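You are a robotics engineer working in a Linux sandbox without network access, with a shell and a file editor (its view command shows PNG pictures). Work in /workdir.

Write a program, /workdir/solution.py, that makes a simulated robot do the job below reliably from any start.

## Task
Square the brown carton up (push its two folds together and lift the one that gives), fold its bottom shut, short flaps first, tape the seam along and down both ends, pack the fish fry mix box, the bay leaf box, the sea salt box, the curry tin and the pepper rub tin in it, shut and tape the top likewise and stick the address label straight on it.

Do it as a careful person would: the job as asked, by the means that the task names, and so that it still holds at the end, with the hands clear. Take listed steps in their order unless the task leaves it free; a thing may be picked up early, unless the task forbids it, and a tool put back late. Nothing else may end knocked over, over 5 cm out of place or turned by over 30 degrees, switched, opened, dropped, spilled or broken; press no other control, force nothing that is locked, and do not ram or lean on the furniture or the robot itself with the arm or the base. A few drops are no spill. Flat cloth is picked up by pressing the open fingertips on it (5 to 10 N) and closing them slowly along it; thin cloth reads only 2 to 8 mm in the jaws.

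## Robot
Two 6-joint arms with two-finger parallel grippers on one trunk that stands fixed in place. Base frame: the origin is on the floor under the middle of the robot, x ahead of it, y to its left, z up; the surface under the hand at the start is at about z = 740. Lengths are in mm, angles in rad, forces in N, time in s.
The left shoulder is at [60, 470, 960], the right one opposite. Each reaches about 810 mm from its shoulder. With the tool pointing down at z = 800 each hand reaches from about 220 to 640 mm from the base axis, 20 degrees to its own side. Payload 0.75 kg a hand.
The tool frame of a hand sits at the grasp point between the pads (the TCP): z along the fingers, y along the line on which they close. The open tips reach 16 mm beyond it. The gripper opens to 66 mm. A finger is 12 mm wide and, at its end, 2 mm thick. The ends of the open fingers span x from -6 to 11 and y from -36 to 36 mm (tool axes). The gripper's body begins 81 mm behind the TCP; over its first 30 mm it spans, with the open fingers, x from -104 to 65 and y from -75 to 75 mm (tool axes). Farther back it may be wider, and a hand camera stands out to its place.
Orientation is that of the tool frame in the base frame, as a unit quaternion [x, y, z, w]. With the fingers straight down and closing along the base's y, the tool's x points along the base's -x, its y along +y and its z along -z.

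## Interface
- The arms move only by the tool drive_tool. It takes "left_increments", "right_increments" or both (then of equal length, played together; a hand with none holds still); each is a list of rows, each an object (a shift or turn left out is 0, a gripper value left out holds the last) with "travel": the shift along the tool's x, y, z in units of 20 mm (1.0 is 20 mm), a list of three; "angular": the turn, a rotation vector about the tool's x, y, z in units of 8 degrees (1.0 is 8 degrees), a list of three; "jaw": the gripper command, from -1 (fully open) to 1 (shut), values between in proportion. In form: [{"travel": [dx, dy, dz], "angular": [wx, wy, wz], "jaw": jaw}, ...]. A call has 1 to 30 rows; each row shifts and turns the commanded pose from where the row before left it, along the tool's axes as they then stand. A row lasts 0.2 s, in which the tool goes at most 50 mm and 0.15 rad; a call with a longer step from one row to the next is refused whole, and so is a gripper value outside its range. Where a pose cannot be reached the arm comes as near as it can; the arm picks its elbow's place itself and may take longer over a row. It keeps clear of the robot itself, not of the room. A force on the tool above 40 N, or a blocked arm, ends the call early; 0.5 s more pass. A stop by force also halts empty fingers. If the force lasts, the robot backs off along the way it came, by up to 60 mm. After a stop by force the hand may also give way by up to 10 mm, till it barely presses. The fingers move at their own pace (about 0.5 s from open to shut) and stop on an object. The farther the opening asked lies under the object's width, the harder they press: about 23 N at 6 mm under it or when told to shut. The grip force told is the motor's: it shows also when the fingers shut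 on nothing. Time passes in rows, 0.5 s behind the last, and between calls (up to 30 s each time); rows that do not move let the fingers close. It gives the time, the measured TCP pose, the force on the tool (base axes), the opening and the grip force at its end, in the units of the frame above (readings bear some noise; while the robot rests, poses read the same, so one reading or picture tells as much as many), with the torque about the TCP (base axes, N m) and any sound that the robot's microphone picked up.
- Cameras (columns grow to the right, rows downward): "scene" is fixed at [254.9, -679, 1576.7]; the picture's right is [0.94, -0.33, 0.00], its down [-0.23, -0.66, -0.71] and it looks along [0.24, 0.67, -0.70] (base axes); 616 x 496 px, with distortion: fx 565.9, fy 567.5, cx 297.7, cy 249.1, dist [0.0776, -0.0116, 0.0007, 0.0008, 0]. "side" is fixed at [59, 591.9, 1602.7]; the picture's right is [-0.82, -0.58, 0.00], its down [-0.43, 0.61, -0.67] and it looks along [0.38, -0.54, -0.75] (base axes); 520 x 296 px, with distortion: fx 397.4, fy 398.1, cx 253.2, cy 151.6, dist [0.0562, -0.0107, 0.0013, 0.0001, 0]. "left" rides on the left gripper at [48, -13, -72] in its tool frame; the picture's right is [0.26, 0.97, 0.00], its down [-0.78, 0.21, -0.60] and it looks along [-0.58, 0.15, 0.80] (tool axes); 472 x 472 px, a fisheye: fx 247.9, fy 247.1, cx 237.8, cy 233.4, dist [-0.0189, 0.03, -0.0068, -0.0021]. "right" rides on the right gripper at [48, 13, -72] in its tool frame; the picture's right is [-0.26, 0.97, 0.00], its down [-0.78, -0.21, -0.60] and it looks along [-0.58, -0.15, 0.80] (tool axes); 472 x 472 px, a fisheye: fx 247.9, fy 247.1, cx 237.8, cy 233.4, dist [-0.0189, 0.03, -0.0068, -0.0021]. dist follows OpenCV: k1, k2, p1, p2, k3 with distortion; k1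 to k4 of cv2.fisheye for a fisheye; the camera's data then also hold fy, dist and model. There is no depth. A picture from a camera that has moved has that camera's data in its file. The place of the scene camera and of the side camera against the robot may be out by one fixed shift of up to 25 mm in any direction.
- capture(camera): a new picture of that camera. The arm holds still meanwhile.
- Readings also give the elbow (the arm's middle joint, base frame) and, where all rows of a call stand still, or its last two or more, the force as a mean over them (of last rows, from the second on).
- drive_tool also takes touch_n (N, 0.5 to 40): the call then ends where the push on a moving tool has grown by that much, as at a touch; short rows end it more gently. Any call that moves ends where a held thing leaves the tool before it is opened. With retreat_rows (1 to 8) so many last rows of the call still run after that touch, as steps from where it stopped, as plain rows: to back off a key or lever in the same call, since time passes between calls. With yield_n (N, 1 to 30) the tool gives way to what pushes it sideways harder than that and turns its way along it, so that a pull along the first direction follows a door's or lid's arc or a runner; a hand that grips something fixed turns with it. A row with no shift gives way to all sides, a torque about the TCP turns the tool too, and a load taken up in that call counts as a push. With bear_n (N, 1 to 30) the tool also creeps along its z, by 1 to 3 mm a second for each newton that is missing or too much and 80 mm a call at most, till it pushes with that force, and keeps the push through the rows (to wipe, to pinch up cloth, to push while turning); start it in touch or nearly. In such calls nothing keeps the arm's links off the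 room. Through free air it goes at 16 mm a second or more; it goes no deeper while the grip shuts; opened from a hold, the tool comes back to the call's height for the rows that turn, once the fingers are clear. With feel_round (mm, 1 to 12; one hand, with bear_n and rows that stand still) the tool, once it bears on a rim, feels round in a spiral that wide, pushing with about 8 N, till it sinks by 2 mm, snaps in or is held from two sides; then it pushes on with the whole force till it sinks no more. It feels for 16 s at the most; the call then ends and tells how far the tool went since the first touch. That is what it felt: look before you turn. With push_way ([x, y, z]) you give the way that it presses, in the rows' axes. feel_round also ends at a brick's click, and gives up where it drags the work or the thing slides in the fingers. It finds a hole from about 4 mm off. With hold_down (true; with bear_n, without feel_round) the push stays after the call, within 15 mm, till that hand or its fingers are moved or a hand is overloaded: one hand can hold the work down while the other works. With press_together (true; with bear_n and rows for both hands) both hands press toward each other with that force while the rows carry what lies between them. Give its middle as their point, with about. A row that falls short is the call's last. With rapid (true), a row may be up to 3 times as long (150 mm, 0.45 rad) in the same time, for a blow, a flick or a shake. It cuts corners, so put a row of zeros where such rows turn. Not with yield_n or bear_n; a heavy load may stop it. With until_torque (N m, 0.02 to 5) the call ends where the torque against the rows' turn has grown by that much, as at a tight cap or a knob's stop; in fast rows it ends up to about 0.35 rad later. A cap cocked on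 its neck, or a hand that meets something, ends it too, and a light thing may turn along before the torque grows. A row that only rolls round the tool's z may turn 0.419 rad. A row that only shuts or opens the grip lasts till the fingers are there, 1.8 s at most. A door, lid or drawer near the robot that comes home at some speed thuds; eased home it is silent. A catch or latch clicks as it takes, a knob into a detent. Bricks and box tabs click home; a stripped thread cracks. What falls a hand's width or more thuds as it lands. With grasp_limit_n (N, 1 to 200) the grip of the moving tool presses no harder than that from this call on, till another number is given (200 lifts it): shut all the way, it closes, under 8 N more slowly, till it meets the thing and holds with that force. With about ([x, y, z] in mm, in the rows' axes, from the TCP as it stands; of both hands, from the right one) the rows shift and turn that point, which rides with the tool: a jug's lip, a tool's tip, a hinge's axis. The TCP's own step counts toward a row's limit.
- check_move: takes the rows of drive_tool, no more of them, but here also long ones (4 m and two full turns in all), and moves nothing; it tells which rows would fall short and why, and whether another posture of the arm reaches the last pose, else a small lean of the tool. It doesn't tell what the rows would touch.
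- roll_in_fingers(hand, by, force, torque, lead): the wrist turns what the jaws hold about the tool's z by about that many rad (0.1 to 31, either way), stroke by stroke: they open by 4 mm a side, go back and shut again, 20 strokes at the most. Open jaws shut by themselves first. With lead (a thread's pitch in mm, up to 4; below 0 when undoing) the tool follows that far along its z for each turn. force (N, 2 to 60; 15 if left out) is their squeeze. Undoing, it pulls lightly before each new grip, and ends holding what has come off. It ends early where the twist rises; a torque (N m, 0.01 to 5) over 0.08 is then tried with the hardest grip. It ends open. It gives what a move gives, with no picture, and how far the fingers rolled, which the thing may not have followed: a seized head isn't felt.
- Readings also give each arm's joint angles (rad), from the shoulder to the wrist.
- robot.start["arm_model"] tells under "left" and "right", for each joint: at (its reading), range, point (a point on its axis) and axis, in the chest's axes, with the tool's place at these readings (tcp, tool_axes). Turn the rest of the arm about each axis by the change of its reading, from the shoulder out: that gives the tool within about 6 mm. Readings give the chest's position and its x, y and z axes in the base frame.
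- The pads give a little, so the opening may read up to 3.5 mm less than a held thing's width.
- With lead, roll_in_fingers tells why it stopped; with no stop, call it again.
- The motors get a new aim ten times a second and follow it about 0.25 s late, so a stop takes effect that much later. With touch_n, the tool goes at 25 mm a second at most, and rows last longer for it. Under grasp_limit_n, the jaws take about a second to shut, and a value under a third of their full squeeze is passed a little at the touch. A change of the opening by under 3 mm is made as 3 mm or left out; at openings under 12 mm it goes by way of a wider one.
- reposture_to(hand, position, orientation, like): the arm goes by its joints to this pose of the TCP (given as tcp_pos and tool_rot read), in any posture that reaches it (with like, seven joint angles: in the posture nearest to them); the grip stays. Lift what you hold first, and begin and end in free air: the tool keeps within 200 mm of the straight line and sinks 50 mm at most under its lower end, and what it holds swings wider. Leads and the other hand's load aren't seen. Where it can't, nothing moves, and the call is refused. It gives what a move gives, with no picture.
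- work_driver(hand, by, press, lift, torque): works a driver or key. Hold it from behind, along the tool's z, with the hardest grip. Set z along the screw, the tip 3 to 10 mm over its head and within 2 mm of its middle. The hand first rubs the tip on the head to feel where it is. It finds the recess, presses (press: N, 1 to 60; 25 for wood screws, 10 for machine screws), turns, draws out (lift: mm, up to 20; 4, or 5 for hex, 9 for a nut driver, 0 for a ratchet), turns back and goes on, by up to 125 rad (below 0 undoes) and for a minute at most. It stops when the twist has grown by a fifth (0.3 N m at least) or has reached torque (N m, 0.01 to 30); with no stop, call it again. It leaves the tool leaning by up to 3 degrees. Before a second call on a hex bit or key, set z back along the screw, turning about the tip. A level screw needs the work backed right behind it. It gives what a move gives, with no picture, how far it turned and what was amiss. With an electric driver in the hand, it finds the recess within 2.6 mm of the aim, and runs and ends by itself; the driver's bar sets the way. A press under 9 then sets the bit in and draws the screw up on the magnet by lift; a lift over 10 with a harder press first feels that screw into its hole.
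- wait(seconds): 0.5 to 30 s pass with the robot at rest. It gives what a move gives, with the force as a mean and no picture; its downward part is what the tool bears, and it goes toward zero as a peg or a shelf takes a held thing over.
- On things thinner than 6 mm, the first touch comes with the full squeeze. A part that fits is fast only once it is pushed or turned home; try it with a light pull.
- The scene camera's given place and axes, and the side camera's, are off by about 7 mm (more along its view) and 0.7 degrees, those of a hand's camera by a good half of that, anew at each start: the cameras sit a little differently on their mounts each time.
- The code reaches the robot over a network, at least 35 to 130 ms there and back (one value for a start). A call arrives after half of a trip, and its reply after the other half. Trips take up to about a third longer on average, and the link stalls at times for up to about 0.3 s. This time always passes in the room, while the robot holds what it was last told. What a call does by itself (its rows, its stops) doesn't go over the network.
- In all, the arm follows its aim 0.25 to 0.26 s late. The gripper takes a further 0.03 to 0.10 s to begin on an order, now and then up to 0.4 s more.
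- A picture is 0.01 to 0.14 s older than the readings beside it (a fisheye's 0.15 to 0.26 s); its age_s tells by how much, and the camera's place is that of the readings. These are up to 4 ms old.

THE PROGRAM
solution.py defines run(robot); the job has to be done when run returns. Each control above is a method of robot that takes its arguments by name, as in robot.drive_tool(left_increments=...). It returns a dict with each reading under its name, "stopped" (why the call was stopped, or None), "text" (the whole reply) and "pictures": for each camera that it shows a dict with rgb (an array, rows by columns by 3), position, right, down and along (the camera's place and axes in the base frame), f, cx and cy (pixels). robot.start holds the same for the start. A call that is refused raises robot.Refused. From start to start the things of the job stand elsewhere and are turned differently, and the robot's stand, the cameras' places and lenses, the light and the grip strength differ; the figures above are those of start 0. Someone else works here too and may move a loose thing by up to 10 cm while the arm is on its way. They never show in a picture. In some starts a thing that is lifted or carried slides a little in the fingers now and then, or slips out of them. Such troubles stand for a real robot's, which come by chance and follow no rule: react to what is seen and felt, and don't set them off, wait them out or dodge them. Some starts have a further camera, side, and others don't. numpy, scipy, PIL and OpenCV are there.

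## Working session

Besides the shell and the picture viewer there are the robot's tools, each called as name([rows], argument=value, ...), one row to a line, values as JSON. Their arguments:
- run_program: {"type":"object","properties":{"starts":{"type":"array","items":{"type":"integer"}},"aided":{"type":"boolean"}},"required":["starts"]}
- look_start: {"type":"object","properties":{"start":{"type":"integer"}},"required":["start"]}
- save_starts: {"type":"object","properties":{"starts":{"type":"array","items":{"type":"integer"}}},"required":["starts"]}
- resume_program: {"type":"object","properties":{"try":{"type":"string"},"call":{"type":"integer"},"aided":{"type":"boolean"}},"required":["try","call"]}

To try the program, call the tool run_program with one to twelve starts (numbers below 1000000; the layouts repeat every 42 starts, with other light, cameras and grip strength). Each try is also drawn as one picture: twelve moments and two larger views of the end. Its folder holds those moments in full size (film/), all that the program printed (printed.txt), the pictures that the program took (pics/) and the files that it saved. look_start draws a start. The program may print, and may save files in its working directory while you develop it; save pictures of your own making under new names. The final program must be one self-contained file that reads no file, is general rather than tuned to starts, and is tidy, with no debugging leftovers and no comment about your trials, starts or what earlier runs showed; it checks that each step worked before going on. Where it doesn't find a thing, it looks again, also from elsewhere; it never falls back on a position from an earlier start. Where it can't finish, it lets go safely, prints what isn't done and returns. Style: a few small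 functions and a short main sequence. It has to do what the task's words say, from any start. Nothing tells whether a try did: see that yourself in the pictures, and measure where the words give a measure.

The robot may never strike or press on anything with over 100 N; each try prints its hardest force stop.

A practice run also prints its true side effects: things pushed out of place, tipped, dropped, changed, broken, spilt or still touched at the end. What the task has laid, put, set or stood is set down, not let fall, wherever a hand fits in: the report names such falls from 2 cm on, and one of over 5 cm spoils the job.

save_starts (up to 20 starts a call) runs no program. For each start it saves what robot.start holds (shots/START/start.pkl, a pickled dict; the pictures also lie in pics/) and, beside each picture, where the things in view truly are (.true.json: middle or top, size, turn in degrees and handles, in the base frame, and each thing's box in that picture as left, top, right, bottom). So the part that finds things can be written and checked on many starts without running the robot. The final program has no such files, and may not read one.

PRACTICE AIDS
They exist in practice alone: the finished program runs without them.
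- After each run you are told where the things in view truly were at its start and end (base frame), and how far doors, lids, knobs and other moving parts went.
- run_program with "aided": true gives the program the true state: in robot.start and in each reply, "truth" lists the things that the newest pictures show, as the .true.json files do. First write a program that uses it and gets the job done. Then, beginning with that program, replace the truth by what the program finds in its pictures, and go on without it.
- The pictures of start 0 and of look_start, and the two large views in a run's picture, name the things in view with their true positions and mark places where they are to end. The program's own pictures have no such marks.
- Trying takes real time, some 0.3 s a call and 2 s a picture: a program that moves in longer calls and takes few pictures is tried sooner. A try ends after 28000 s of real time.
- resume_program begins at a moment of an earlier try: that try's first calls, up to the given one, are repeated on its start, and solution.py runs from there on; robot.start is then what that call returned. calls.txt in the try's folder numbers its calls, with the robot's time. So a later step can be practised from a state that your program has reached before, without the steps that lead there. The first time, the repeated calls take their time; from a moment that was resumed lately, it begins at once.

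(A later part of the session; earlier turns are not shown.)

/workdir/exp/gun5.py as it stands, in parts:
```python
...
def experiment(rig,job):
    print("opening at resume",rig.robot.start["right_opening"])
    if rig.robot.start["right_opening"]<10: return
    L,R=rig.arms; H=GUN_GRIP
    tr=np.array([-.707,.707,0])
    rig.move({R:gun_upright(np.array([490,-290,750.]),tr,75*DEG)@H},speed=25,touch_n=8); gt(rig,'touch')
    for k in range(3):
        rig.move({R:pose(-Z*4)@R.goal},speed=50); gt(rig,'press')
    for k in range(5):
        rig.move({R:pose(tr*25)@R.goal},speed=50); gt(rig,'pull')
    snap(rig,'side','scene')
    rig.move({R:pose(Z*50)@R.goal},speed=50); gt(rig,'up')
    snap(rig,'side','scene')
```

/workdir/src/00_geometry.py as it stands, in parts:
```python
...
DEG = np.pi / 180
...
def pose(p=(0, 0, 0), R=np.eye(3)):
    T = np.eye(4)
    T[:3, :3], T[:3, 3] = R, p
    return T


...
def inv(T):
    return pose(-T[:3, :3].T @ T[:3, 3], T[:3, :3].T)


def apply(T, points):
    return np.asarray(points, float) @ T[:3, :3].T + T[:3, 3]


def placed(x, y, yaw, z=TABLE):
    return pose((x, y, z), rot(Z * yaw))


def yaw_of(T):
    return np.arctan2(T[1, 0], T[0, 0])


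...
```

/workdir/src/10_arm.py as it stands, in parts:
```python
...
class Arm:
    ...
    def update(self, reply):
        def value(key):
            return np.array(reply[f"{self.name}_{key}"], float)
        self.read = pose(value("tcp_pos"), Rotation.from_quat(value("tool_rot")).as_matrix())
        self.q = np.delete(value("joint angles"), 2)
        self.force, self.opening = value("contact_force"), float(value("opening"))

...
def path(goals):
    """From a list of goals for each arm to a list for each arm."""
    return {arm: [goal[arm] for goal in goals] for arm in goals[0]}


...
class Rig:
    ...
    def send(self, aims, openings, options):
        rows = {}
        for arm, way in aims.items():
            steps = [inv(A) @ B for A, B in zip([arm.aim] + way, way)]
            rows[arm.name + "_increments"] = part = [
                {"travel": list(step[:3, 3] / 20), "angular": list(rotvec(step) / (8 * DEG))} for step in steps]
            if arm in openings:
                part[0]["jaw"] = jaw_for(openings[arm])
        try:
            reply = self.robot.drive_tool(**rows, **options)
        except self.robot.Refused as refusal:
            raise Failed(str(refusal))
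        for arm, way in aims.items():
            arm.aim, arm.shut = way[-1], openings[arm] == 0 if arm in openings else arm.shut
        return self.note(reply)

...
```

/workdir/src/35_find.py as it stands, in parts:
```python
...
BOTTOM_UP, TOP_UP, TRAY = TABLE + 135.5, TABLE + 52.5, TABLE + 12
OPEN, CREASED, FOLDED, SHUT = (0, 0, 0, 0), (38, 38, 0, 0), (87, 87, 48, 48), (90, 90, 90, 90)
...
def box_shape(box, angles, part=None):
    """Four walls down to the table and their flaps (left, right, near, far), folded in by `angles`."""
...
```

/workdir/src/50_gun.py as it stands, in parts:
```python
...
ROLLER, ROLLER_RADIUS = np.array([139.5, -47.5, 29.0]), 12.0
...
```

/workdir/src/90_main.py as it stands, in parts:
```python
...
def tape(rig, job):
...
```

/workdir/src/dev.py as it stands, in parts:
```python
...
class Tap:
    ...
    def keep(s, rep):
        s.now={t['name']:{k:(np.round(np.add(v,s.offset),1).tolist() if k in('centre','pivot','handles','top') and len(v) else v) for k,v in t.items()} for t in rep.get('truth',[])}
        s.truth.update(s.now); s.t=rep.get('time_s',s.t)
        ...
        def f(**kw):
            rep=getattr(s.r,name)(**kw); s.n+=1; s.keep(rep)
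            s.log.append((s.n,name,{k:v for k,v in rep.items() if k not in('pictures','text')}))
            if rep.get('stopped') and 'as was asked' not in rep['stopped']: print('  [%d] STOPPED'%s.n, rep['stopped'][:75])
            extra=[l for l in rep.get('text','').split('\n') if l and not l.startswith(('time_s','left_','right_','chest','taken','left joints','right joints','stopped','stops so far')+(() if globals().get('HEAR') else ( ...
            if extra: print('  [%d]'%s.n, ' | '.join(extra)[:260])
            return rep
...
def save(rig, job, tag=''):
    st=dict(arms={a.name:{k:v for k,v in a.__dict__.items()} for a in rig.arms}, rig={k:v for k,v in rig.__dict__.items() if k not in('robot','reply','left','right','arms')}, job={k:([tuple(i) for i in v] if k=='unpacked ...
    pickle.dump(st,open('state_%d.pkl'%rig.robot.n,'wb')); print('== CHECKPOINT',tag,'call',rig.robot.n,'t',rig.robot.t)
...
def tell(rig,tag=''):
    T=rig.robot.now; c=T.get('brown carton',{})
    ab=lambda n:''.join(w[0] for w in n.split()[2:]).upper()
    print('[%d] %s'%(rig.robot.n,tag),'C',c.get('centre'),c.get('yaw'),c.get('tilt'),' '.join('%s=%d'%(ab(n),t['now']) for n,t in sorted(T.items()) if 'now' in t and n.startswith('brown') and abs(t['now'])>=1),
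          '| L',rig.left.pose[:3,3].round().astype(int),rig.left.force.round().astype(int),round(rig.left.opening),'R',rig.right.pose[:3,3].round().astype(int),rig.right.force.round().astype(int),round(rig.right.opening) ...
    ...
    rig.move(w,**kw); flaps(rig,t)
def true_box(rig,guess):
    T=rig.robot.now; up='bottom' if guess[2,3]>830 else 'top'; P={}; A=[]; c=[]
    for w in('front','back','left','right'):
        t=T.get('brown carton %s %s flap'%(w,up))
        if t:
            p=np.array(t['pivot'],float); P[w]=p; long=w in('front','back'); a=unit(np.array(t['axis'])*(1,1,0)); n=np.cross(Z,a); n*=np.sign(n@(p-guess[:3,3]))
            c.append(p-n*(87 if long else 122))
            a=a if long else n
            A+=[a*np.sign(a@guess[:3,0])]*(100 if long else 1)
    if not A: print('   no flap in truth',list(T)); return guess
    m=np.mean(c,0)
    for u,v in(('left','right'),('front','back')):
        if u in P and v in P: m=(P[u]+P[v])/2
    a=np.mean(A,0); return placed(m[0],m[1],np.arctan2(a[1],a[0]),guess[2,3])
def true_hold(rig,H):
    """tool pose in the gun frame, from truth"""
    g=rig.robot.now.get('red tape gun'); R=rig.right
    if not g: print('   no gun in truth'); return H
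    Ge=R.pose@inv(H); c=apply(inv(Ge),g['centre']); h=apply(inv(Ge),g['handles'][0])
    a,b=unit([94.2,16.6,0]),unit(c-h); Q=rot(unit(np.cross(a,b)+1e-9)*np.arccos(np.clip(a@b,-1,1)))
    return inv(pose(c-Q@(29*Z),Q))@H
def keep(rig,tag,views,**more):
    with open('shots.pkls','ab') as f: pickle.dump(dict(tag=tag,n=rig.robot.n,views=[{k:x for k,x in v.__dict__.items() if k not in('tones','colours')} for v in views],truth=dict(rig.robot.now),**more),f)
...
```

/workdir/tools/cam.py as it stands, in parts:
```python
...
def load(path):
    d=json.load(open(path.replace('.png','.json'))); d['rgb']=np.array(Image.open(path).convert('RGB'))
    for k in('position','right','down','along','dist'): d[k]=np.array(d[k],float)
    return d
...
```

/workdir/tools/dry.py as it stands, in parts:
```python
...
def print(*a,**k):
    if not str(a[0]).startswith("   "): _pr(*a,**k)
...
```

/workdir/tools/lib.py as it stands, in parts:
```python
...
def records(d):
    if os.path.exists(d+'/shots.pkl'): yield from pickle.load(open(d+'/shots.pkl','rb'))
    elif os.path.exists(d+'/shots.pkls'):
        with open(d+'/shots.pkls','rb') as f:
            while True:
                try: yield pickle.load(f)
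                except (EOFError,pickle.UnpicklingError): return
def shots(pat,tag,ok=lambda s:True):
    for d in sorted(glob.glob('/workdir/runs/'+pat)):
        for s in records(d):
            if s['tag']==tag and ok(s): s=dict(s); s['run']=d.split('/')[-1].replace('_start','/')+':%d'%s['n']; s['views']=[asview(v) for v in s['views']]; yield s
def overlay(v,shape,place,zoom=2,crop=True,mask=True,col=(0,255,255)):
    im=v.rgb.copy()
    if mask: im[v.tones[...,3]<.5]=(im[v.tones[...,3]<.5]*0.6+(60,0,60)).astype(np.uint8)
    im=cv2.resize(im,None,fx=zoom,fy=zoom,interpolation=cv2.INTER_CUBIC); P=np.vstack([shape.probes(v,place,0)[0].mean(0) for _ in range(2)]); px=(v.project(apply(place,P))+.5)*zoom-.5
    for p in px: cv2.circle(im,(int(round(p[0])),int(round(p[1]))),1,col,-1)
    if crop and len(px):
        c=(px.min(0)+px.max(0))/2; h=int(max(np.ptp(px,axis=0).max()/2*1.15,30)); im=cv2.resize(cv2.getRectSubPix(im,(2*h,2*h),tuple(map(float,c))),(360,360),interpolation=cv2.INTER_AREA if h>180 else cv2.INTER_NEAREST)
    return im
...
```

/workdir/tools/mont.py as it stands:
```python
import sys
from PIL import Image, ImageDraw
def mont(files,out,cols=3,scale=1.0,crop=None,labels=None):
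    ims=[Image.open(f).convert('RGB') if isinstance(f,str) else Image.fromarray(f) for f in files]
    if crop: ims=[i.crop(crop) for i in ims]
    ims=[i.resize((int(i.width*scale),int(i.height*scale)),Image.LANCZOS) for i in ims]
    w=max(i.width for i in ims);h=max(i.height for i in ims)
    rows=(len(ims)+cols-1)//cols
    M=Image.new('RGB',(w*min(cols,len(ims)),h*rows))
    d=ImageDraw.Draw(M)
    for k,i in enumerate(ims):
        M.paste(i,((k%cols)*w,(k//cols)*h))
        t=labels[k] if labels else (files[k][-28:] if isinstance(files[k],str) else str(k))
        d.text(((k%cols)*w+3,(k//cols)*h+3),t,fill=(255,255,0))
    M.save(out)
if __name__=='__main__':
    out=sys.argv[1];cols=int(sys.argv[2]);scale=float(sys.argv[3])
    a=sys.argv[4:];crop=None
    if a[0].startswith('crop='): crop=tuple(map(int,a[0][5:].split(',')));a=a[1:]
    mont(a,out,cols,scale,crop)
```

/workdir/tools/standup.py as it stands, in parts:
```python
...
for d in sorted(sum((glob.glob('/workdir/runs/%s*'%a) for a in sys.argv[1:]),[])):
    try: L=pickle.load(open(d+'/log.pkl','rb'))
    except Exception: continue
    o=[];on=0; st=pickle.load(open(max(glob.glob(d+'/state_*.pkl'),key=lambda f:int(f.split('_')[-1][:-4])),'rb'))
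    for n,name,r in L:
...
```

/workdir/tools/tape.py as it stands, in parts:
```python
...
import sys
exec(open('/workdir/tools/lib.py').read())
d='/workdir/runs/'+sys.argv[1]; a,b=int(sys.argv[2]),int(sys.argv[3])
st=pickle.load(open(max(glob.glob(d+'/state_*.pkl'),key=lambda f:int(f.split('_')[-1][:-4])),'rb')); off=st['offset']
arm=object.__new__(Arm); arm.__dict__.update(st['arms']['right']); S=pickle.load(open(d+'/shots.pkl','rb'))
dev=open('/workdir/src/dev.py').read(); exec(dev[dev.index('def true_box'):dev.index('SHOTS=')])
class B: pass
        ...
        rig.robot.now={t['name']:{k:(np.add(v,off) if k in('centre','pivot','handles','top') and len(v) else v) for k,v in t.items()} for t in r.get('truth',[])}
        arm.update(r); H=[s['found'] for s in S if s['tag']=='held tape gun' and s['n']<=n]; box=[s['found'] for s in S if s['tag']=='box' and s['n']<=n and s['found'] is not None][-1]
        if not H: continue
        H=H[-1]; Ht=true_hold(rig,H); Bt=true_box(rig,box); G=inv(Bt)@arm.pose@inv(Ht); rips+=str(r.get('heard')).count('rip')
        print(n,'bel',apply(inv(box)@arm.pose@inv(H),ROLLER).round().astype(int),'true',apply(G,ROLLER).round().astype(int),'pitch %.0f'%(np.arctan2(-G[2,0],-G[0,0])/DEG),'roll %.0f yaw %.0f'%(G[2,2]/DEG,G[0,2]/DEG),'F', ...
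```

```bash
cd /workdir && python3 - <<'E'
s=open('tools/tape.py').read()
s=s.replace("S=pickle.load(open(d+'/shots.pkl','rb'))","S=[{k:v for k,v in s.items() if k!='views'} for s in records(d)]").replace("dev.index('SHOTS=')","dev.index('def keep(rig')")
s=s.replace(".round().astype(int),'true'",".round().astype(int),'true'")
open('tools/tape.py','w').write(s)
E
python3 tools/tape.py 102_start112 575 612 | tr -s ' '; echo; python3 tools/tape.py 102_start47 625 647 | tr -s ' '
```

```text
575 bel [-25 6 68] true [-30 15 73] pitch 90 roll 1 yaw -2 F [-1 -2 -9] sl 0.22 
576 bel [-24 6 68] true [-30 14 73] pitch 90 roll 1 yaw -2 F [-1 -2 -8] sl 0.22 
577 bel [-25 5 69] true [-27 14 74] pitch 90 roll 1 yaw -2 F [-1 -3 -8] sl 0.22 
578 bel [-9 2 60] true [-13 12 65] pitch 89 roll 1 yaw -2 F [-3 -4 4] sl 0.17 rip
579 bel [ 8 0 60] true [ 5 12 65] pitch 89 roll 1 yaw -1 F [-3 -6 6] sl 0.16 rip
580 bel [30 -2 61] true [29 10 66] pitch 89 roll 1 yaw -1 F [-1 -5 5] sl 0.16 rip
581 bel [49 0 61] true [44 12 65] pitch 89 roll 1 yaw -2 F [-1 -6 6] sl 0.17 rip
582 bel [69 1 61] true [64 14 65] pitch 89 roll 1 yaw -2 F [-2 0 3] sl 0.18 rip
583 bel [90 4 61] true [85 16 66] pitch 88 roll 1 yaw -1 F [-2 5 3] sl 0.22 
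584 bel [92 2 60] true [89 17 65] pitch 89 roll 1 yaw -1 F [0 5 6] sl 0.21 
585 bel [92 2 60] true [89 16 65] pitch 89 roll 2 yaw -2 F [ 0 6 11] sl 0.21 
586 bel [110 2 61] true [106 17 65] pitch 89 roll 2 yaw -2 F [-3 5 4] sl 0.23 
587 bel [110 1 60] true [105 18 65] pitch 89 roll 2 yaw -2 F [-3 5 7] sl 0.24 
588 bel [110 1 60] true [107 18 65] pitch 89 roll 2 yaw -1 F [-2 4 9] sl 0.24 
589 bel [114 5 68] true [110 20 73] pitch 89 roll 3 yaw -1 F [ 1 -2 -9] sl 0.29 
590 bel [154 -1 67] true [153 16 69] pitch 34 roll 1 yaw -0 F [-9 7 -3] sl 0.52 
591 bel [155 -3 52] true [154 10 54] pitch 34 roll -0 yaw -1 F [-1 -1 0] sl 0.50 
593 bel [130 4 38] true [135 18 40] pitch 33 roll 1 yaw -1 F [12 -9 -6] sl 0.51 
594 bel [128 5 40] true [136 19 40] pitch 34 roll 1 yaw -1 F [ 6 -1 -6] sl 0.51 
595 bel [126 4 43] true [136 21 39] pitch 34 roll 1 yaw -0 F [12 -5 -6] sl 0.51 
596 bel [115 3 45] true [138 23 30] pitch 38 roll 2 yaw 2 F [ 9 -3 -6] sl 0.51 
597 bel [112 2 48] true [138 25 30] pitch 39 roll 2 yaw 2 F [ 6 1 -5] sl 0.51 
598 bel [148 2 41] true [176 28 24] pitch 44 roll 1 yaw 2 F [ 1 0 -1] sl 0.50 snap
600 bel [125 3 38] true [138 30 32] pitch 38 roll 2 yaw 1 F [14 -8 -9] sl 0.55 
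601 bel [122 2 41] true [139 32 33] pitch 38 roll 3 yaw 2 F [15 -7 -9] sl 0.55 
602 bel [119 1 45] true [140 34 33] pitch 39 roll 3 yaw 4 F [11 -3 -8] sl 0.55 
603 bel [116 1 47] true [141 34 32] pitch 40 roll 3 yaw 4 F [14 -3 -8] sl 0.55 
604 bel [107 3 49] true [145 33 33] pitch 40 roll 4 yaw 10 F [10 2 -7] sl 0.56 
605 bel [125 -2 68] true [158 28 57] pitch 41 roll 2 yaw 10 F [ 2 -2 -1] sl 0.57 
607 bel [121 2 51] true [153 32 40] pitch 39 roll 3 yaw 11 F [-6 6 -3] sl 0.52 
608 bel [113 3 53] true [146 33 41] pitch 39 roll 3 yaw 12 F [-8 7 -2] sl 0.52 
609 bel [111 3 53] true [145 34 41] pitch 38 roll 4 yaw 12 F [ 1 3 -1] sl 0.52 
610 bel [111 3 53] true [146 33 41] pitch 39 roll 3 yaw 12 F [ 0 4 -4] sl 0.52 
611 bel [111 3 54] true [145 34 42] pitch 38 roll 4 yaw 12 F [-1 7 -3] sl 0.52 
612 bel [-96 6 183] true [-111 7 184] pitch 82 roll -8 yaw 1 F [ 4 7 -9] sl 0.55 

625 bel [153 -1 68] true [153 12 66] pitch 36 roll -0 yaw -3 F [-10 9 -5] sl 0.57 
626 bel [154 -3 53] true [154 10 51] pitch 36 roll -1 yaw -3 F [3 0 0] sl 0.54 
628 bel [134 6 41] true [137 20 42] pitch 34 roll 0 yaw -2 F [10 -9 -5] sl 0.55 
629 bel [132 6 43] true [136 21 43] pitch 34 roll 0 yaw -2 F [13 -7 -7] sl 0.55 
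630 bel [127 5 47] true [135 23 42] pitch 35 roll 1 yaw -1 F [15 -8 -5] sl 0.55 
631 bel [124 5 49] true [137 23 41] pitch 36 roll 1 yaw -1 F [14 -6 -5] sl 0.55 
632 bel [119 6 54] true [135 25 41] pitch 36 roll 1 yaw -0 F [12 -3 -4] sl 0.55 
633 bel [146 6 40] true [163 23 29] pitch 40 roll -0 yaw -1 F [-1 1 -2] sl 0.53 
635 bel [131 3 33] true [137 24 31] pitch 36 roll 1 yaw -1 F [ 17 -10 -10] sl 0.55 
636 bel [129 3 36] true [135 26 33] pitch 36 roll 2 yaw -0 F [15 -8 -9] sl 0.55 
637 bel [127 2 37] true [137 27 32] pitch 36 roll 2 yaw -0 F [17 -7 -8] sl 0.55 
638 bel [122 2 41] true [138 28 32] pitch 37 roll 2 yaw 3 F [18 -7 -8] sl 0.55 
639 bel [109 3 44] true [143 29 32] pitch 38 roll 3 yaw 11 F [16 -4 -6] sl 0.55 
640 bel [132 2 63] true [150 10 61] pitch 36 roll -0 yaw 6 F [ 3 -2 -2] sl 0.57 
642 bel [122 2 62] true [141 11 71] pitch 32 roll -0 yaw 6 F [-1 1 -2] sl 0.57 
643 bel [111 3 66] true [131 12 73] pitch 32 roll 0 yaw 7 F [-5 4 -2] sl 0.57 
644 bel [102 1 69] true [124 11 76] pitch 31 roll 0 yaw 8 F [ 2 -2 -3] sl 0.57 
645 bel [90 3 73] true [112 13 80] pitch 30 roll 1 yaw 9 F [-1 2 0] sl 0.57 
646 bel [81 3 74] true [102 15 81] pitch 29 roll 1 yaw 9 F [-4 5 -2] sl 0.56 
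647 bel [-101 6 194] true [-118 10 201] pitch 81 roll -10 yaw 4 F [ 3 9 -10] sl 0.72 snap
```

```bash
cd /workdir && cat > tools/tape2.py <<'E'
# per taping: lateral errors of box and gun at some calls
import sys
exec(open('/workdir/tools/lib.py').read())
dev=open('/workdir/src/dev.py').read(); exec(dev[dev.index('def true_box'):dev.index('def keep(rig')])
class B: pass
for d in sorted(sum([glob.glob('/workdir/runs/'+p+'*') for p in sys.argv[1:]],[])):
    st=pickle.load(open(max(glob.glob(d+'/state_*.pkl'),key=lambda f:int(f.split('_')[-1][:-4])),'rb')); off=st['offset']
    arm=object.__new__(Arm); arm.__dict__.update(st['arms']['right']); S=[{k:v for k,v in s.items() if k!='views'} for s in records(d)]
    rig=B(); rig.robot=B(); rig.right=arm; rows=[]; last=None
    for n,name,r in pickle.load(open(d+'/log.pkl','rb')):
        if name!='drive_tool' or not 17<r['right_opening']<28: continue
        rig.robot.now={t['name']:{k:(np.add(v,off) if k in('centre','pivot','handles','top') and len(v) else v) for k,v in t.items()} for t in r.get('truth',[])}
        arm.update(r); H=[s['found'] for s in S if s['tag']=='held tape gun' and s['n']<=n]; bs=[s for s in S if s['tag']=='box' and s['n']<=n and s['found'] is not None]
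        if not H or not bs or 'red tape gun' not in rig.robot.now or 'brown carton' not in rig.robot.now: continue
        box=bs[-1]['found']; H=H[-1]; bel=apply(inv(box)@arm.pose@inv(H),ROLLER)
        if not (abs(bel[0])<145 and abs(bel[1])<25 and 0<bel[2]<68): continue
        Ht=true_hold(rig,H); Bt=true_box(rig,box); w=apply(arm.pose@inv(Ht),ROLLER); G=apply(inv(Bt),w); g=apply(inv(box),w)
        rows.append((bs[-1]['n'],int(box[2,3]),*bel,g[1]-bel[1],G[1]-g[1],G[1],(yaw_of(Bt)-yaw_of(box))/DEG,'rip' in str(r.get('heard'))))
    rows=np.array(rows)
    for k in np.unique(rows[:,0]) if len(rows) else []:
        R=rows[rows[:,0]==k]; out=''
        for lo,hi in (-150,-120),(-120,-40),(-40,40),(40,116),(116,150):
            m=R[(R[:,2]>lo)&(R[:,2]<=hi)][:6]
            out+=' | %3.0f%3.0f%3.0f =%3.0f'%tuple(m[:,[3,5,6,7]].mean(0)) if len(m) else ' |'+' '*15
        print('%-7s%4d %d'%(d[14:].replace('_start','/'),k,R[0,1]),out,'dyaw %.0f>%.0f'%(R[0,8],R[-1,8]),'rips',int(R[:,9].sum()))
E
echo "cols: believed y, gun err, box err = true y"; python3 tools/tape2.py 101 102 2>&1 | grep -v "no flap\|no gun"
```

```text
cols: believed y, gun err, box err = true y
101/122 158 875  |   3 -9  4 = -1 |   4 -7  2 = -1 |   0 -6  0 = -5 |   1 -4 -1 = -4 |   2  1 -1 =  1 dyaw 2>1 rips 16
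101/122 471 792  |   2 -6  0 = -3 |   2 -1 -0 =  1 |   1  4 -0 =  5 |   1  6  1 =  8 |   0  2  2 =  5 dyaw 1>-1 rips 16
101/152 177 875  |  -3 -1 -1 = -5 |   4  0 -2 =  2 |   0  2 -0 =  2 |   2  3  0 =  5 |   1  5  1 =  7 dyaw 1>-0 rips 14
101/152 508 792  |  -4 -5 -3 =-12 |   3  3 -4 =  3 |   1  7 -1 =  7 |   1  9  1 = 12 |  -5  7  3 =  5 dyaw 0>-1 rips 14
101/155 157 875  |   2 -5  3 =  0 |   2 -1  1 =  2 |  -0  2  3 =  4 |   1  2  2 =  6 |   3  2  1 =  6 dyaw 2>1 rips 15
101/155 469 792  |   1 -7  3 = -4 |   5 -0  2 =  7 |   1  4  3 =  8 |   1  5  6 = 12 |  -2  4  7 =  8 dyaw 1>-1 rips 13
101/45  213 875  |  -5-11  5 =-11 |  13 -2  4 = 14 |  -0  0  3 =  3 |   0  1  2 =  4 |  -1  4  1 =  3 dyaw 3>1 rips 16
101/45  523 792  |   2 -4  3 =  1 |   3  2  2 =  6 |   3  2  2 =  7 |   1  5  3 =  9 |   5  7  3 = 15 dyaw 2>0 rips 14
101/96  154 875  |   3 -7  6 =  2 |   4 -3  4 =  5 |  -1 -2  6 =  4 |   1  0  7 =  8 |  -5  2  6 =  4 dyaw 2>1 rips 16
101/96  468 792  |   6 -5  4 =  5 |   3 -2  2 =  4 |   5  1  3 =  8 |   0  2  5 =  7 |  -3  3  5 =  5 dyaw 2>-0 rips 16
102/112 168 875  |  -2  0  6 =  4 |  13  5  5 = 22 |  -0  4  4 =  8 |   1  4  4 =  9 |  -3  2  3 =  2 dyaw 2>1 rips 16
102/112 531 792  |  -3  0 -2 = -5 |  12  6 -2 = 17 |   2  8  1 = 11 |   2  8  5 = 15 |   3 16  6 = 25 dyaw -0>3 rips 12
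102/112 660 792  |  -1  2 -2 = -1 |   3  3 -2 =  4 |  -0  3  3 =  6 |   0  4  8 = 12 |   2  9  9 = 19 dyaw -0>-2 rips 16
102/47  235 875  |   2 -1  2 =  3 |   3  5  1 =  9 |  -1  5  5 =  9 |   1  5  9 = 14 |  -5 10  9 = 13 dyaw 1>1 rips 14
102/47  572 792  |   1  1  0 =  2 |   1  3 -0 =  5 |  -0  4  5 =  8 |   1  5  8 = 14 |   5  8  9 = 23 dyaw -0>6 rips 10
102/47  698 792  |   8 -3 -0 =  5 |   5  4 -0 =  9 |   0  4  3 =  7 |   0  3  6 =  9 |  -1  7  8 = 14 dyaw 0>-2 rips 15
102/49  167 875  |   1 -5  3 = -1 |   9 -0  2 = 11 |   0  1  5 =  6 |   1  1  6 =  9 |  -3  2  6 =  5 dyaw 2>0 rips 16
102/49  518 792  |   5 -5  3 =  3 |   3  1  3 =  7 |   1  1  7 =  9 |   2  1 11 = 14 |  -5  4 13 = 13 dyaw 1>-3 rips 11
102/49  616 792  |   5 -6  3 =  2 |   3 -2  2 =  3 |   1 -1  4 =  4 |   0 -1  6 =  5 |   4  5  6 = 15 dyaw 1>3 rips 13
102/49  736 792  |   4 -6  4 =  1 |  11 -1  3 = 13 |   4  2  3 = 10 |   0  3  7 = 10 |  -0  5  7 = 12 dyaw 1>-1 rips 16
102/50  273 875  |  -2 -3  3 = -3 |   4 -0  2 =  5 |  -1 -1  4 =  3 |   1  1  5 =  7 |   1  6  3 = 10 dyaw 2>0 rips 16
102/50  613 792  |  -0 -2  0 = -2 |   3  1 -0 =  4 |   0  2  2 =  4 |   1  3  4 =  8 |  -1  6  7 = 12 dyaw 1>-2 rips 16
102/60  209 875  |   1 -5  5 =  1 |   0 -5  4 = -1 |  -0 -3  5 =  2 |   1 -2  6 =  4 |   3  4  3 =  9 dyaw 2>1 rips 16
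102/60  553 792  |   1 -6  2 = -2 |   2 -1  2 =  3 |   6  1  2 =  9 |   1  2  5 =  8 |   1  4  5 = 10 dyaw 1>-1 rips 15
102/66  172 875  |   4 -4  1 =  1 |   2  2  0 =  4 |  -0  3  1 =  4 |   1  5  3 =  9 |  -2  6  3 =  7 dyaw 1>-0 rips 16
102/66  543 792  |   7 -3 -2 =  2 |   1  5 -3 =  3 |   3  8  0 = 10 |  -0 10  4 = 14 |  -1 10  7 = 15 dyaw 0>-1 rips 11
102/66  647 792  |   5 -4 -3 = -2 |   3  2 -3 =  2 |   4  3 -2 =  5 |   1  6  1 =  7 |  -2  8  2 =  8 dyaw 0>-1 rips 16
102/77  235 875  |   2 -4  2 =  0 |   1 -3  1 = -1 |  -1 -0  4 =  3 |   1  1  6 =  8 |   3  6  5 = 14 dyaw 2>9 rips 16
102/77  587 792  |   5 -1 -1 =  3 |   2  2 -2 =  2 |   1  4 -0 =  5 |   2  7  3 = 12 |   2  8  4 = 13 dyaw 1>-1 rips 14
```

```bash
cd /workdir && cat > /tmp/v.py <<'E'
exec(open('/workdir/tools/lib.py').read())
dev=open('/workdir/src/dev.py').read(); exec(dev[dev.index('def true_box'):dev.index('def keep(rig')])
class B: pass
rig=B(); rig.robot=B(); ims=[]
for s in shots('102_start112','held tape gun',lambda s:540<s['n']<600):
    rig.robot.now=s['truth']; box=true_box(rig,placed(400,-100,140*DEG,TOP_UP)); print(s['n'],box[:3,3])
    ims.append(overlay(s['views'][0],box_shape(box,SHUT),box,1,crop=False))
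ims=ims[:6]
while len(ims)<6: ims.append(ims[0]*0)
Image.fromarray(np.vstack([np.hstack(ims[:3]),np.hstack(ims[3:])])).save('/tmp/v.png')
E
python3 /tmp/v.py
```

```text
546 [ 397.3 -108.8  792.5]
549 [ 397.3 -108.8  792.5]
554 [ 397.3 -108.8  792.5]
560 [ 397.3 -108.8  792.5]
567 [ 397.3 -108.8  792.5]
592 [ 396.8 -102.3  792.5]
599 [ 397.8 -103.3  792.5]
```

View /tmp/v.png

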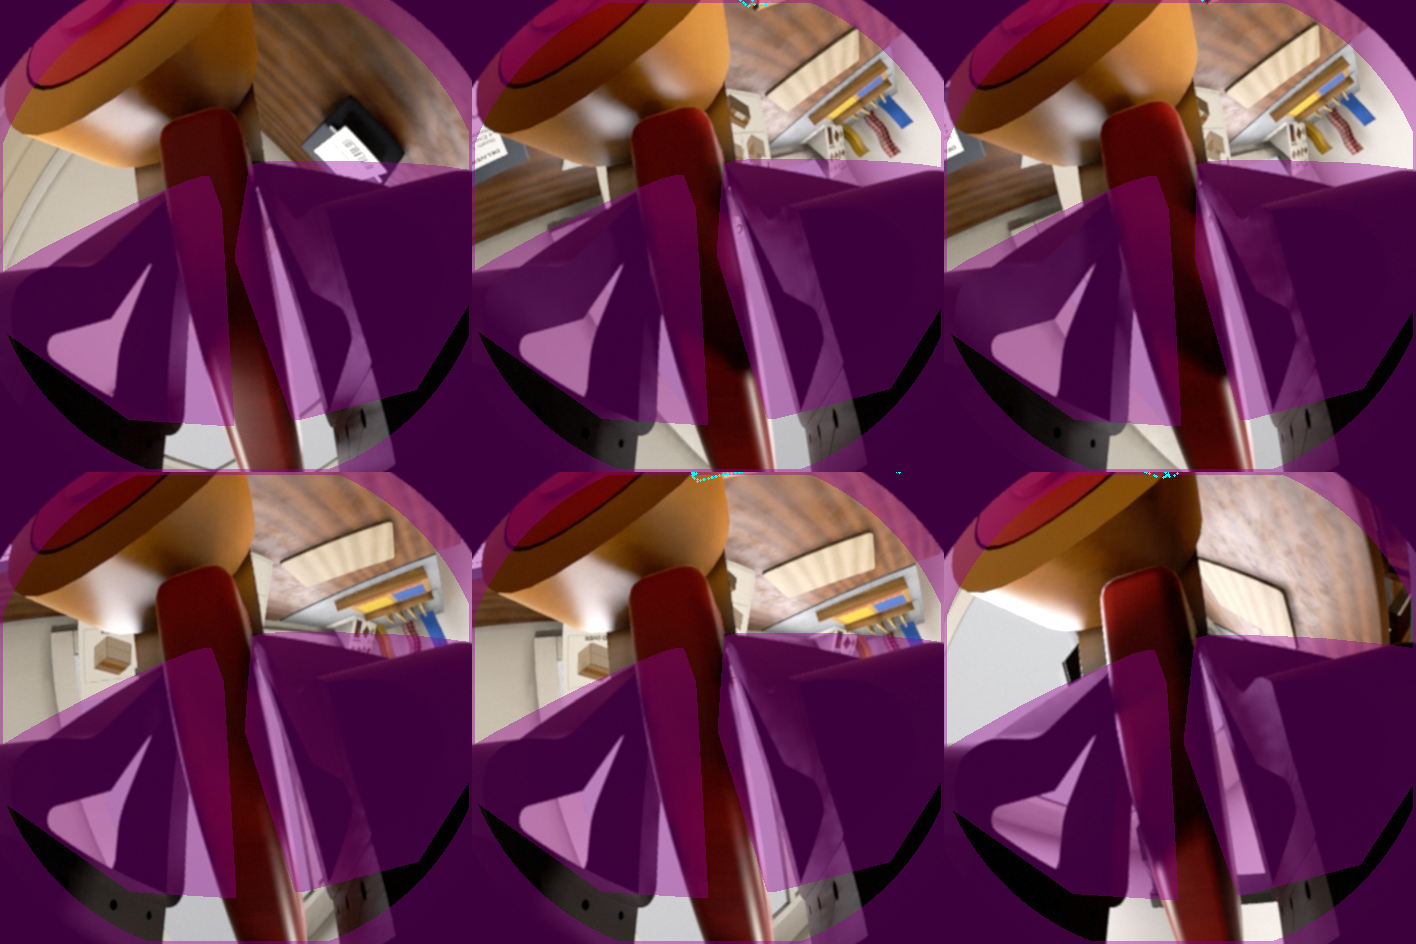

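```bash
cd /workdir && grep "silent" runs/101*/out.txt | cut -c6-; python3 tools/tape.py 101_start152 196 246 | tr -s ' ' | cut -d' ' -f1-12,17-; 
```

```text
101_start122/out.txt:   silent 0
101_start122/out.txt:   silent 0
101_start152/out.txt:   silent 2
101_start152/out.txt:   silent 2
101_start155/out.txt:   silent 1
101_start155/out.txt:   silent 3
101_start45/out.txt:   silent 0
101_start45/out.txt:   silent 2
101_start96/out.txt:   silent 0
101_start96/out.txt:   silent 0
197 bel [-138 -8 12] true [-141 -11 13] pitch 111 roll [-13 -9 -2] sl 0.74 
198 bel [-132 -10 14] true [-142 -11 12] pitch 109 roll [-12 -9 -4] sl 0.74 rip
199 bel [-142 -8 19] true [-143 -10 20] pitch 111 roll [ 7 7 -7] sl 0.76 
200 bel [-147 -10 45] true [-149 -12 47] pitch 110 roll [-5 -6 -1] sl 0.81 
202 bel [-137 1 40] true [-141 -3 40] pitch 110 roll [-11 -8 -3] sl 0.80 rip
203 bel [-142 4 43] true [-144 3 44] pitch 111 roll [ 6 6 -7] sl 0.82 
204 bel [-145 6 66] true [-146 2 68] pitch 101 roll [-1 1 -9] sl 0.76 
205 bel [-112 3 73] true [-111 -2 75] pitch 91 roll [ -5 -11 0] sl 0.57 
207 bel [-112 5 66] true [-113 4 71] pitch 90 roll [ 0 0 -1] sl 0.58 
208 bel [-112 9 63] true [-112 6 68] pitch 90 roll [ 0 1 -1] sl 0.59 
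209 bel [-112 9 62] true [-112 6 67] pitch 90 roll [-1 -1 4] sl 0.58 rip
210 bel [-94 1 62] true [-92 -1 66] pitch 91 roll [-5 -8 5] sl 0.56 
211 bel [-94 0 61] true [-92 -1 67] pitch 91 roll [-2 -2 5] sl 0.55 
212 bel [-95 0 61] true [-92 -1 67] pitch 91 roll [-2 0 7] sl 0.55 
213 bel [-72 0 61] true [-71 -1 66] pitch 90 roll [-5 -8 5] sl 0.52 rip
214 bel [-52 -1 61] true [-49 -2 66] pitch 90 roll [-4 -8 5] sl 0.50 rip
215 bel [-32 2 61] true [-30 0 67] pitch 90 roll [-3 -8 5] sl 0.49 rip
216 bel [-26 2 74] true [-26 0 80] pitch 90 roll [ 0 0 -10] sl 0.53 
217 bel [-26 2 75] true [-33 5 80] pitch 90 roll [-1 -2 -9] sl 0.53 
218 bel [-26 1 76] true [-33 5 81] pitch 90 roll [-1 -2 -8] sl 0.53 
219 bel [-26 1 77] true [-28 5 82] pitch 91 roll [ 0 -2 -8] sl 0.53 
220 bel [-9 1 61] true [-12 2 66] pitch 90 roll [-3 -8 5] sl 0.47 rip
221 bel [12 0 61] true [10 3 66] pitch 91 roll [-2 -9 4] sl 0.46 
222 bel [12 0 61] true [10 1 66] pitch 90 roll [-1 -3 5] sl 0.46 
223 bel [12 1 61] true [ 9 4 66] pitch 90 F [-2 1 6] sl 0.47 
224 bel [30 1 61] true [27 2 67] pitch 90 roll [-1 -5 3] sl 0.46 rip
225 bel [51 1 61] true [47 4 66] pitch 89 roll [0 0 1] sl 0.46 rip
226 bel [70 3 61] true [67 6 66] pitch 89 roll [-2 4 -2] sl 0.46 
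227 bel [70 1 61] true [66 4 66] pitch 89 roll [-2 7 2] sl 0.47 rip
228 bel [88 2 61] true [85 5 66] pitch 89 roll [-2 6 -3] sl 0.48 rip
229 bel [110 0 61] true [107 4 66] pitch 89 roll [-4 9 -2] sl 0.49 rip
230 bel [113 -3 78] true [110 0 84] pitch 90 roll [-1 1 -9] sl 0.54 
231 bel [154 -5 74] true [156 0 76] pitch 35 roll [-11 11 -8] sl 0.58 
232 bel [154 -8 60] true [156 -3 62] pitch 35 roll [ 0 -1 0] sl 0.59 
234 bel [133 0 35] true [137 4 35] pitch 34 roll [ 15 -11 -4] sl 0.64 rip
235 bel [141 1 41] true [146 6 40] pitch 35 roll [-10 8 -5] sl 0.64 
236 bel [145 0 16] true [149 5 15] pitch 35 roll [1 0 0] sl 0.61 
238 bel [130 2 12] true [136 11 12] pitch 34 roll [12 -8 -4] sl 0.61 rip
239 bel [146 6 13] true [151 16 13] pitch 35 roll [-11 9 -5] sl 0.60 
240 bel [171 8 -1] true [178 17 0] pitch 43 roll [ 1 -2 -9] sl 0.63 
241 bel [191 5 32] true [195 11 36] pitch 70 roll [ 8 -10 -1] sl 0.84 
242 bel [196 11 63] true [198 17 68] pitch 79 roll [ 2 0 -10] sl 0.79 
243 bel [196 8 116] true [198 14 121] pitch 80 roll [ -4 8 -11] sl 0.78 snap
244 bel [-100 10 182] true [-103 14 187] pitch 90 roll [ 4 10 -13] sl 0.63 
245 bel [-98 10 184] true [-107 17 189] pitch 91 roll [ 4 10 -13] sl 0.62 
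246 bel [-405 296 13] true [-404 306 14] pitch 41 roll [-2 -4 -1] sl 0.17 
```

```bash
cd /workdir && python3 - <<'E'
import pickle,numpy as np
for n,name,r in pickle.load(open('runs/102_start77/log.pkl','rb')):
    if 640<=n<=655 and name!='capture':
        g=[t for t in r.get('truth',[]) if t['name']=='red tape gun']
        print(n,name,np.round(r['right_tcp_pos']),np.round(r['right_contact_force']),r['right_opening'],g and (g[0]['centre'],g[0]['yaw'],g[0]['tilt'],g[0]['handles']),r.get('heard'),(r['stopped'] or '')[:70])
E
grep "tape gun (" runs/102_start77/out.txt | head -20 | cut -c1-100
```

```text
641 drive_tool [171.  91. 964.] [-6. 15. -6.] 21.9 ([221.0, 42.0, 950.0], -39.0, 90, [[153.0, 97.0, 988.0]]) snap, rip 
642 drive_tool [166.  94. 971.] [  2. -12.  -3.] 22.1 ([215.0, 45.0, 956.0], -39.0, 90, [[148.0, 100.0, 995.0]]) None 
643 drive_tool [165.  96. 946.] [-1.  0. -0.] 22.1 ([214.0, 47.0, 931.0], -39.0, 91, [[147.0, 101.0, 971.0]]) None 
645 drive_tool [172.  89. 937.] [-6. 11. -3.] 22.3 ([221.0, 40.0, 924.0], -40.0, 91, [[154.0, 96.0, 963.0]]) rip 
646 drive_tool [172.  93. 938.] [  2. -12.  -3.] 22.3 ([220.0, 43.0, 925.0], -41.0, 91, [[154.0, 100.0, 964.0]]) None 
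647 drive_tool [162.  98. 949.] [-3. 14. -7.] 22.3 ([208.0, 50.0, 927.0], -41.0, 90, [[147.0, 102.0, 979.0]]) None 
648 drive_tool [ 498. -187. 1180.] [ -9.  -5. -10.] 21.6 ([511.0, -204.0, 1118.0], 25.0, 93, [[492.0, -196.0, 1211.0]]) snap 
649 drive_tool [ 497. -186. 1181.] [ -9.  -3. -10.] 21.6 ([511.0, -203.0, 1118.0], 30.0, 93, [[493.0, -195.0, 1211.0]]) None 
650 drive_tool [ 480. -516. 1039.] [0. 1. 4.] 30.8 ([461.0, -657.0, 927.0], -52.0, 110, [[440.0, -607.0, 1005.0]]) thud 
652 drive_tool [ 480. -516. 1031.] [-0.  1.  1.] 0.0 [] thud stopped in row 1 (right hand): the held thing left the tool; the comma
654 drive_tool [ 480. -516. 1031.] [-0. -0.  0.] 0.0 [] None 
655 drive_tool [ 480. -516. 1032.] [-0.  2.  2.] 0.0 [] None 
88 tape gun (476 -498 0)->(502 -474 5) q[0.8, 0.73, 0.75] err [-3 -1 -2]
91 tape gun (502 -474 5)->(502 -475 5) q[0.77, 0.76, 0.77] err [-3 -2 -2]
98 tape gun (502 -475 5)->(503 -473 5) q[0.81, 0.75, 0.81] err [-2 -1 -2]
101 tape gun (503 -473 5)->(504 -474 6) q[0.98, 1.02, 0.96] err [-1 -1 -1]
104 tape gun (504 -474 6)->(503 -474 6) q[0.8, 0.76, 0.8] err [-2 -2 -1]
116 tape gun (470 -536 -48)->(477 -521 -47) q[0.79, 0.79, 0.73] err [-1 -2 -2]
119 tape gun (477 -521 -47)->(477 -522 -47) q[0.75, 0.77, 0.78] err [-1 -3 -2]
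144 tape gun (477 -522 -47)->(477 -522 -47) q[0.76, 0.75, 0.8] err [-1 -2 -2]
206 tape gun (477 -522 -47)->(477 -522 -47) q[0.79, 0.78, 0.78] err [-1 -3 -2]
238 tape gun (477 -522 -47)->(474 -522 -46) q[1.07, 1.07, 1.04]
241 tape gun (474 -522 -46)->(472 -522 -46) q[0.94, 0.99, 0.94] err [-6 -3 -1]
555 tape gun (477 -522 -47)->(474 -536 -44) q[0.8, 0.78, 0.82] err [-1 -2 -2]
558 tape gun (474 -536 -44)->(474 -537 -44) q[0.82, 0.83, 0.79] err [-1 -2 -2]
590 tape gun (474 -537 -44)->(471 -536 -43) q[1.06, 1.02, 1.05]
594 tape gun (471 -536 -43)->(469 -539 -43) q[1.05, 1.02, 0.97] err [-6 -4 -1]
660 tape gun (474 -537 -44)->False q[0.07, 0.07, 0.31]
663 tape gun (474 -537 -44)->False q[0.07, 0.08, 0.34]
666 tape gun (474 -537 -44)->False q[0.08, 0.1, 0.33]
674 tape gun (474 -537 -44)->False q[0.07, 0.07, 0.23]
677 tape gun (474 -537 -44)->False q[0.07, 0.07, 0.35]
```

```bash
cd /workdir && ls runs/102_start77/film; grep -n "^6\(4[6-9]\|5[0-4]\)" runs/102_start77/calls.txt | cut -c1-200; ls -t runs/102_start77/pics/*.png | xargs -n1 basename | sort -t_ -k1 -n | tail -32 | tr '\n' ' '; python3 - <<'E'
exec(open('/workdir/tools/lib.py').read())
ims=[s['views'][0].rgb for s in shots('102_start77','held tape gun',lambda s:s['n']>640)]
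sc=sorted(glob.glob('/workdir/runs/102_start77/pics/*_scene.png'),key=lambda f:int(os.path.basename(f).split('_')[0]))
print(sc)
ims+=[cv2.resize(np.array(Image.open(sc[-6]).convert('RGB')),(586,472))]
Image.fromarray(np.hstack(ims)).save('/tmp/v.png')
E
```

```text
00_0s.png
01_45s.png
02_95s.png
03_153s.png
04_201s.png
05_319s.png
06_445s.png
07_681s.png
08_796s.png
09_931s.png
10_1061s.png
11_1104s.png
646:646 1008.6 s drive_tool
647:647 1009.5 s drive_tool
648:648 1014.0 s drive_tool
649:649 1015.4 s drive_tool
650:650 1018.4 s drive_tool
651:651 1018.5 s capture
652:652 1020.2 s drive_tool
653:653 1020.4 s capture
654:654 1021.6 s drive_tool
624_right.png 627_left.png 628_right.png 631_right.png 632_left.png 638_right.png 642_right.png 646_right.png 655_right.png 658_right.png 662_right.png 667_right.png 693_right.png 697_right.png 704_right.png 706_scene.png 713_right.png 716_right.png 719_right.png 720_scene.png 727_right.png 730_right.png 733_right.png 734_scene.png 741_right.png 744_right.png 747_right.png 748_scene.png 755_right.png 758_right.png 761_right.png 762_scene.png ['/workdir/runs/102_start77/pics/000_scene.png', '/workdir/runs/102_start77/pics/049_scene.png', '/workdir/runs/102_start77/pics/157_scene.png', '/workdir/runs/102_start77/pics/706_scene.png', '/workdir/runs/102_start77/pics/720_scene.png', '/workdir/runs/102_start77/pics/734_scene.png', '/workdir/runs/102_start77/pics/748_scene.png', '/workdir/runs/102_start77/pics/762_scene.png']
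```

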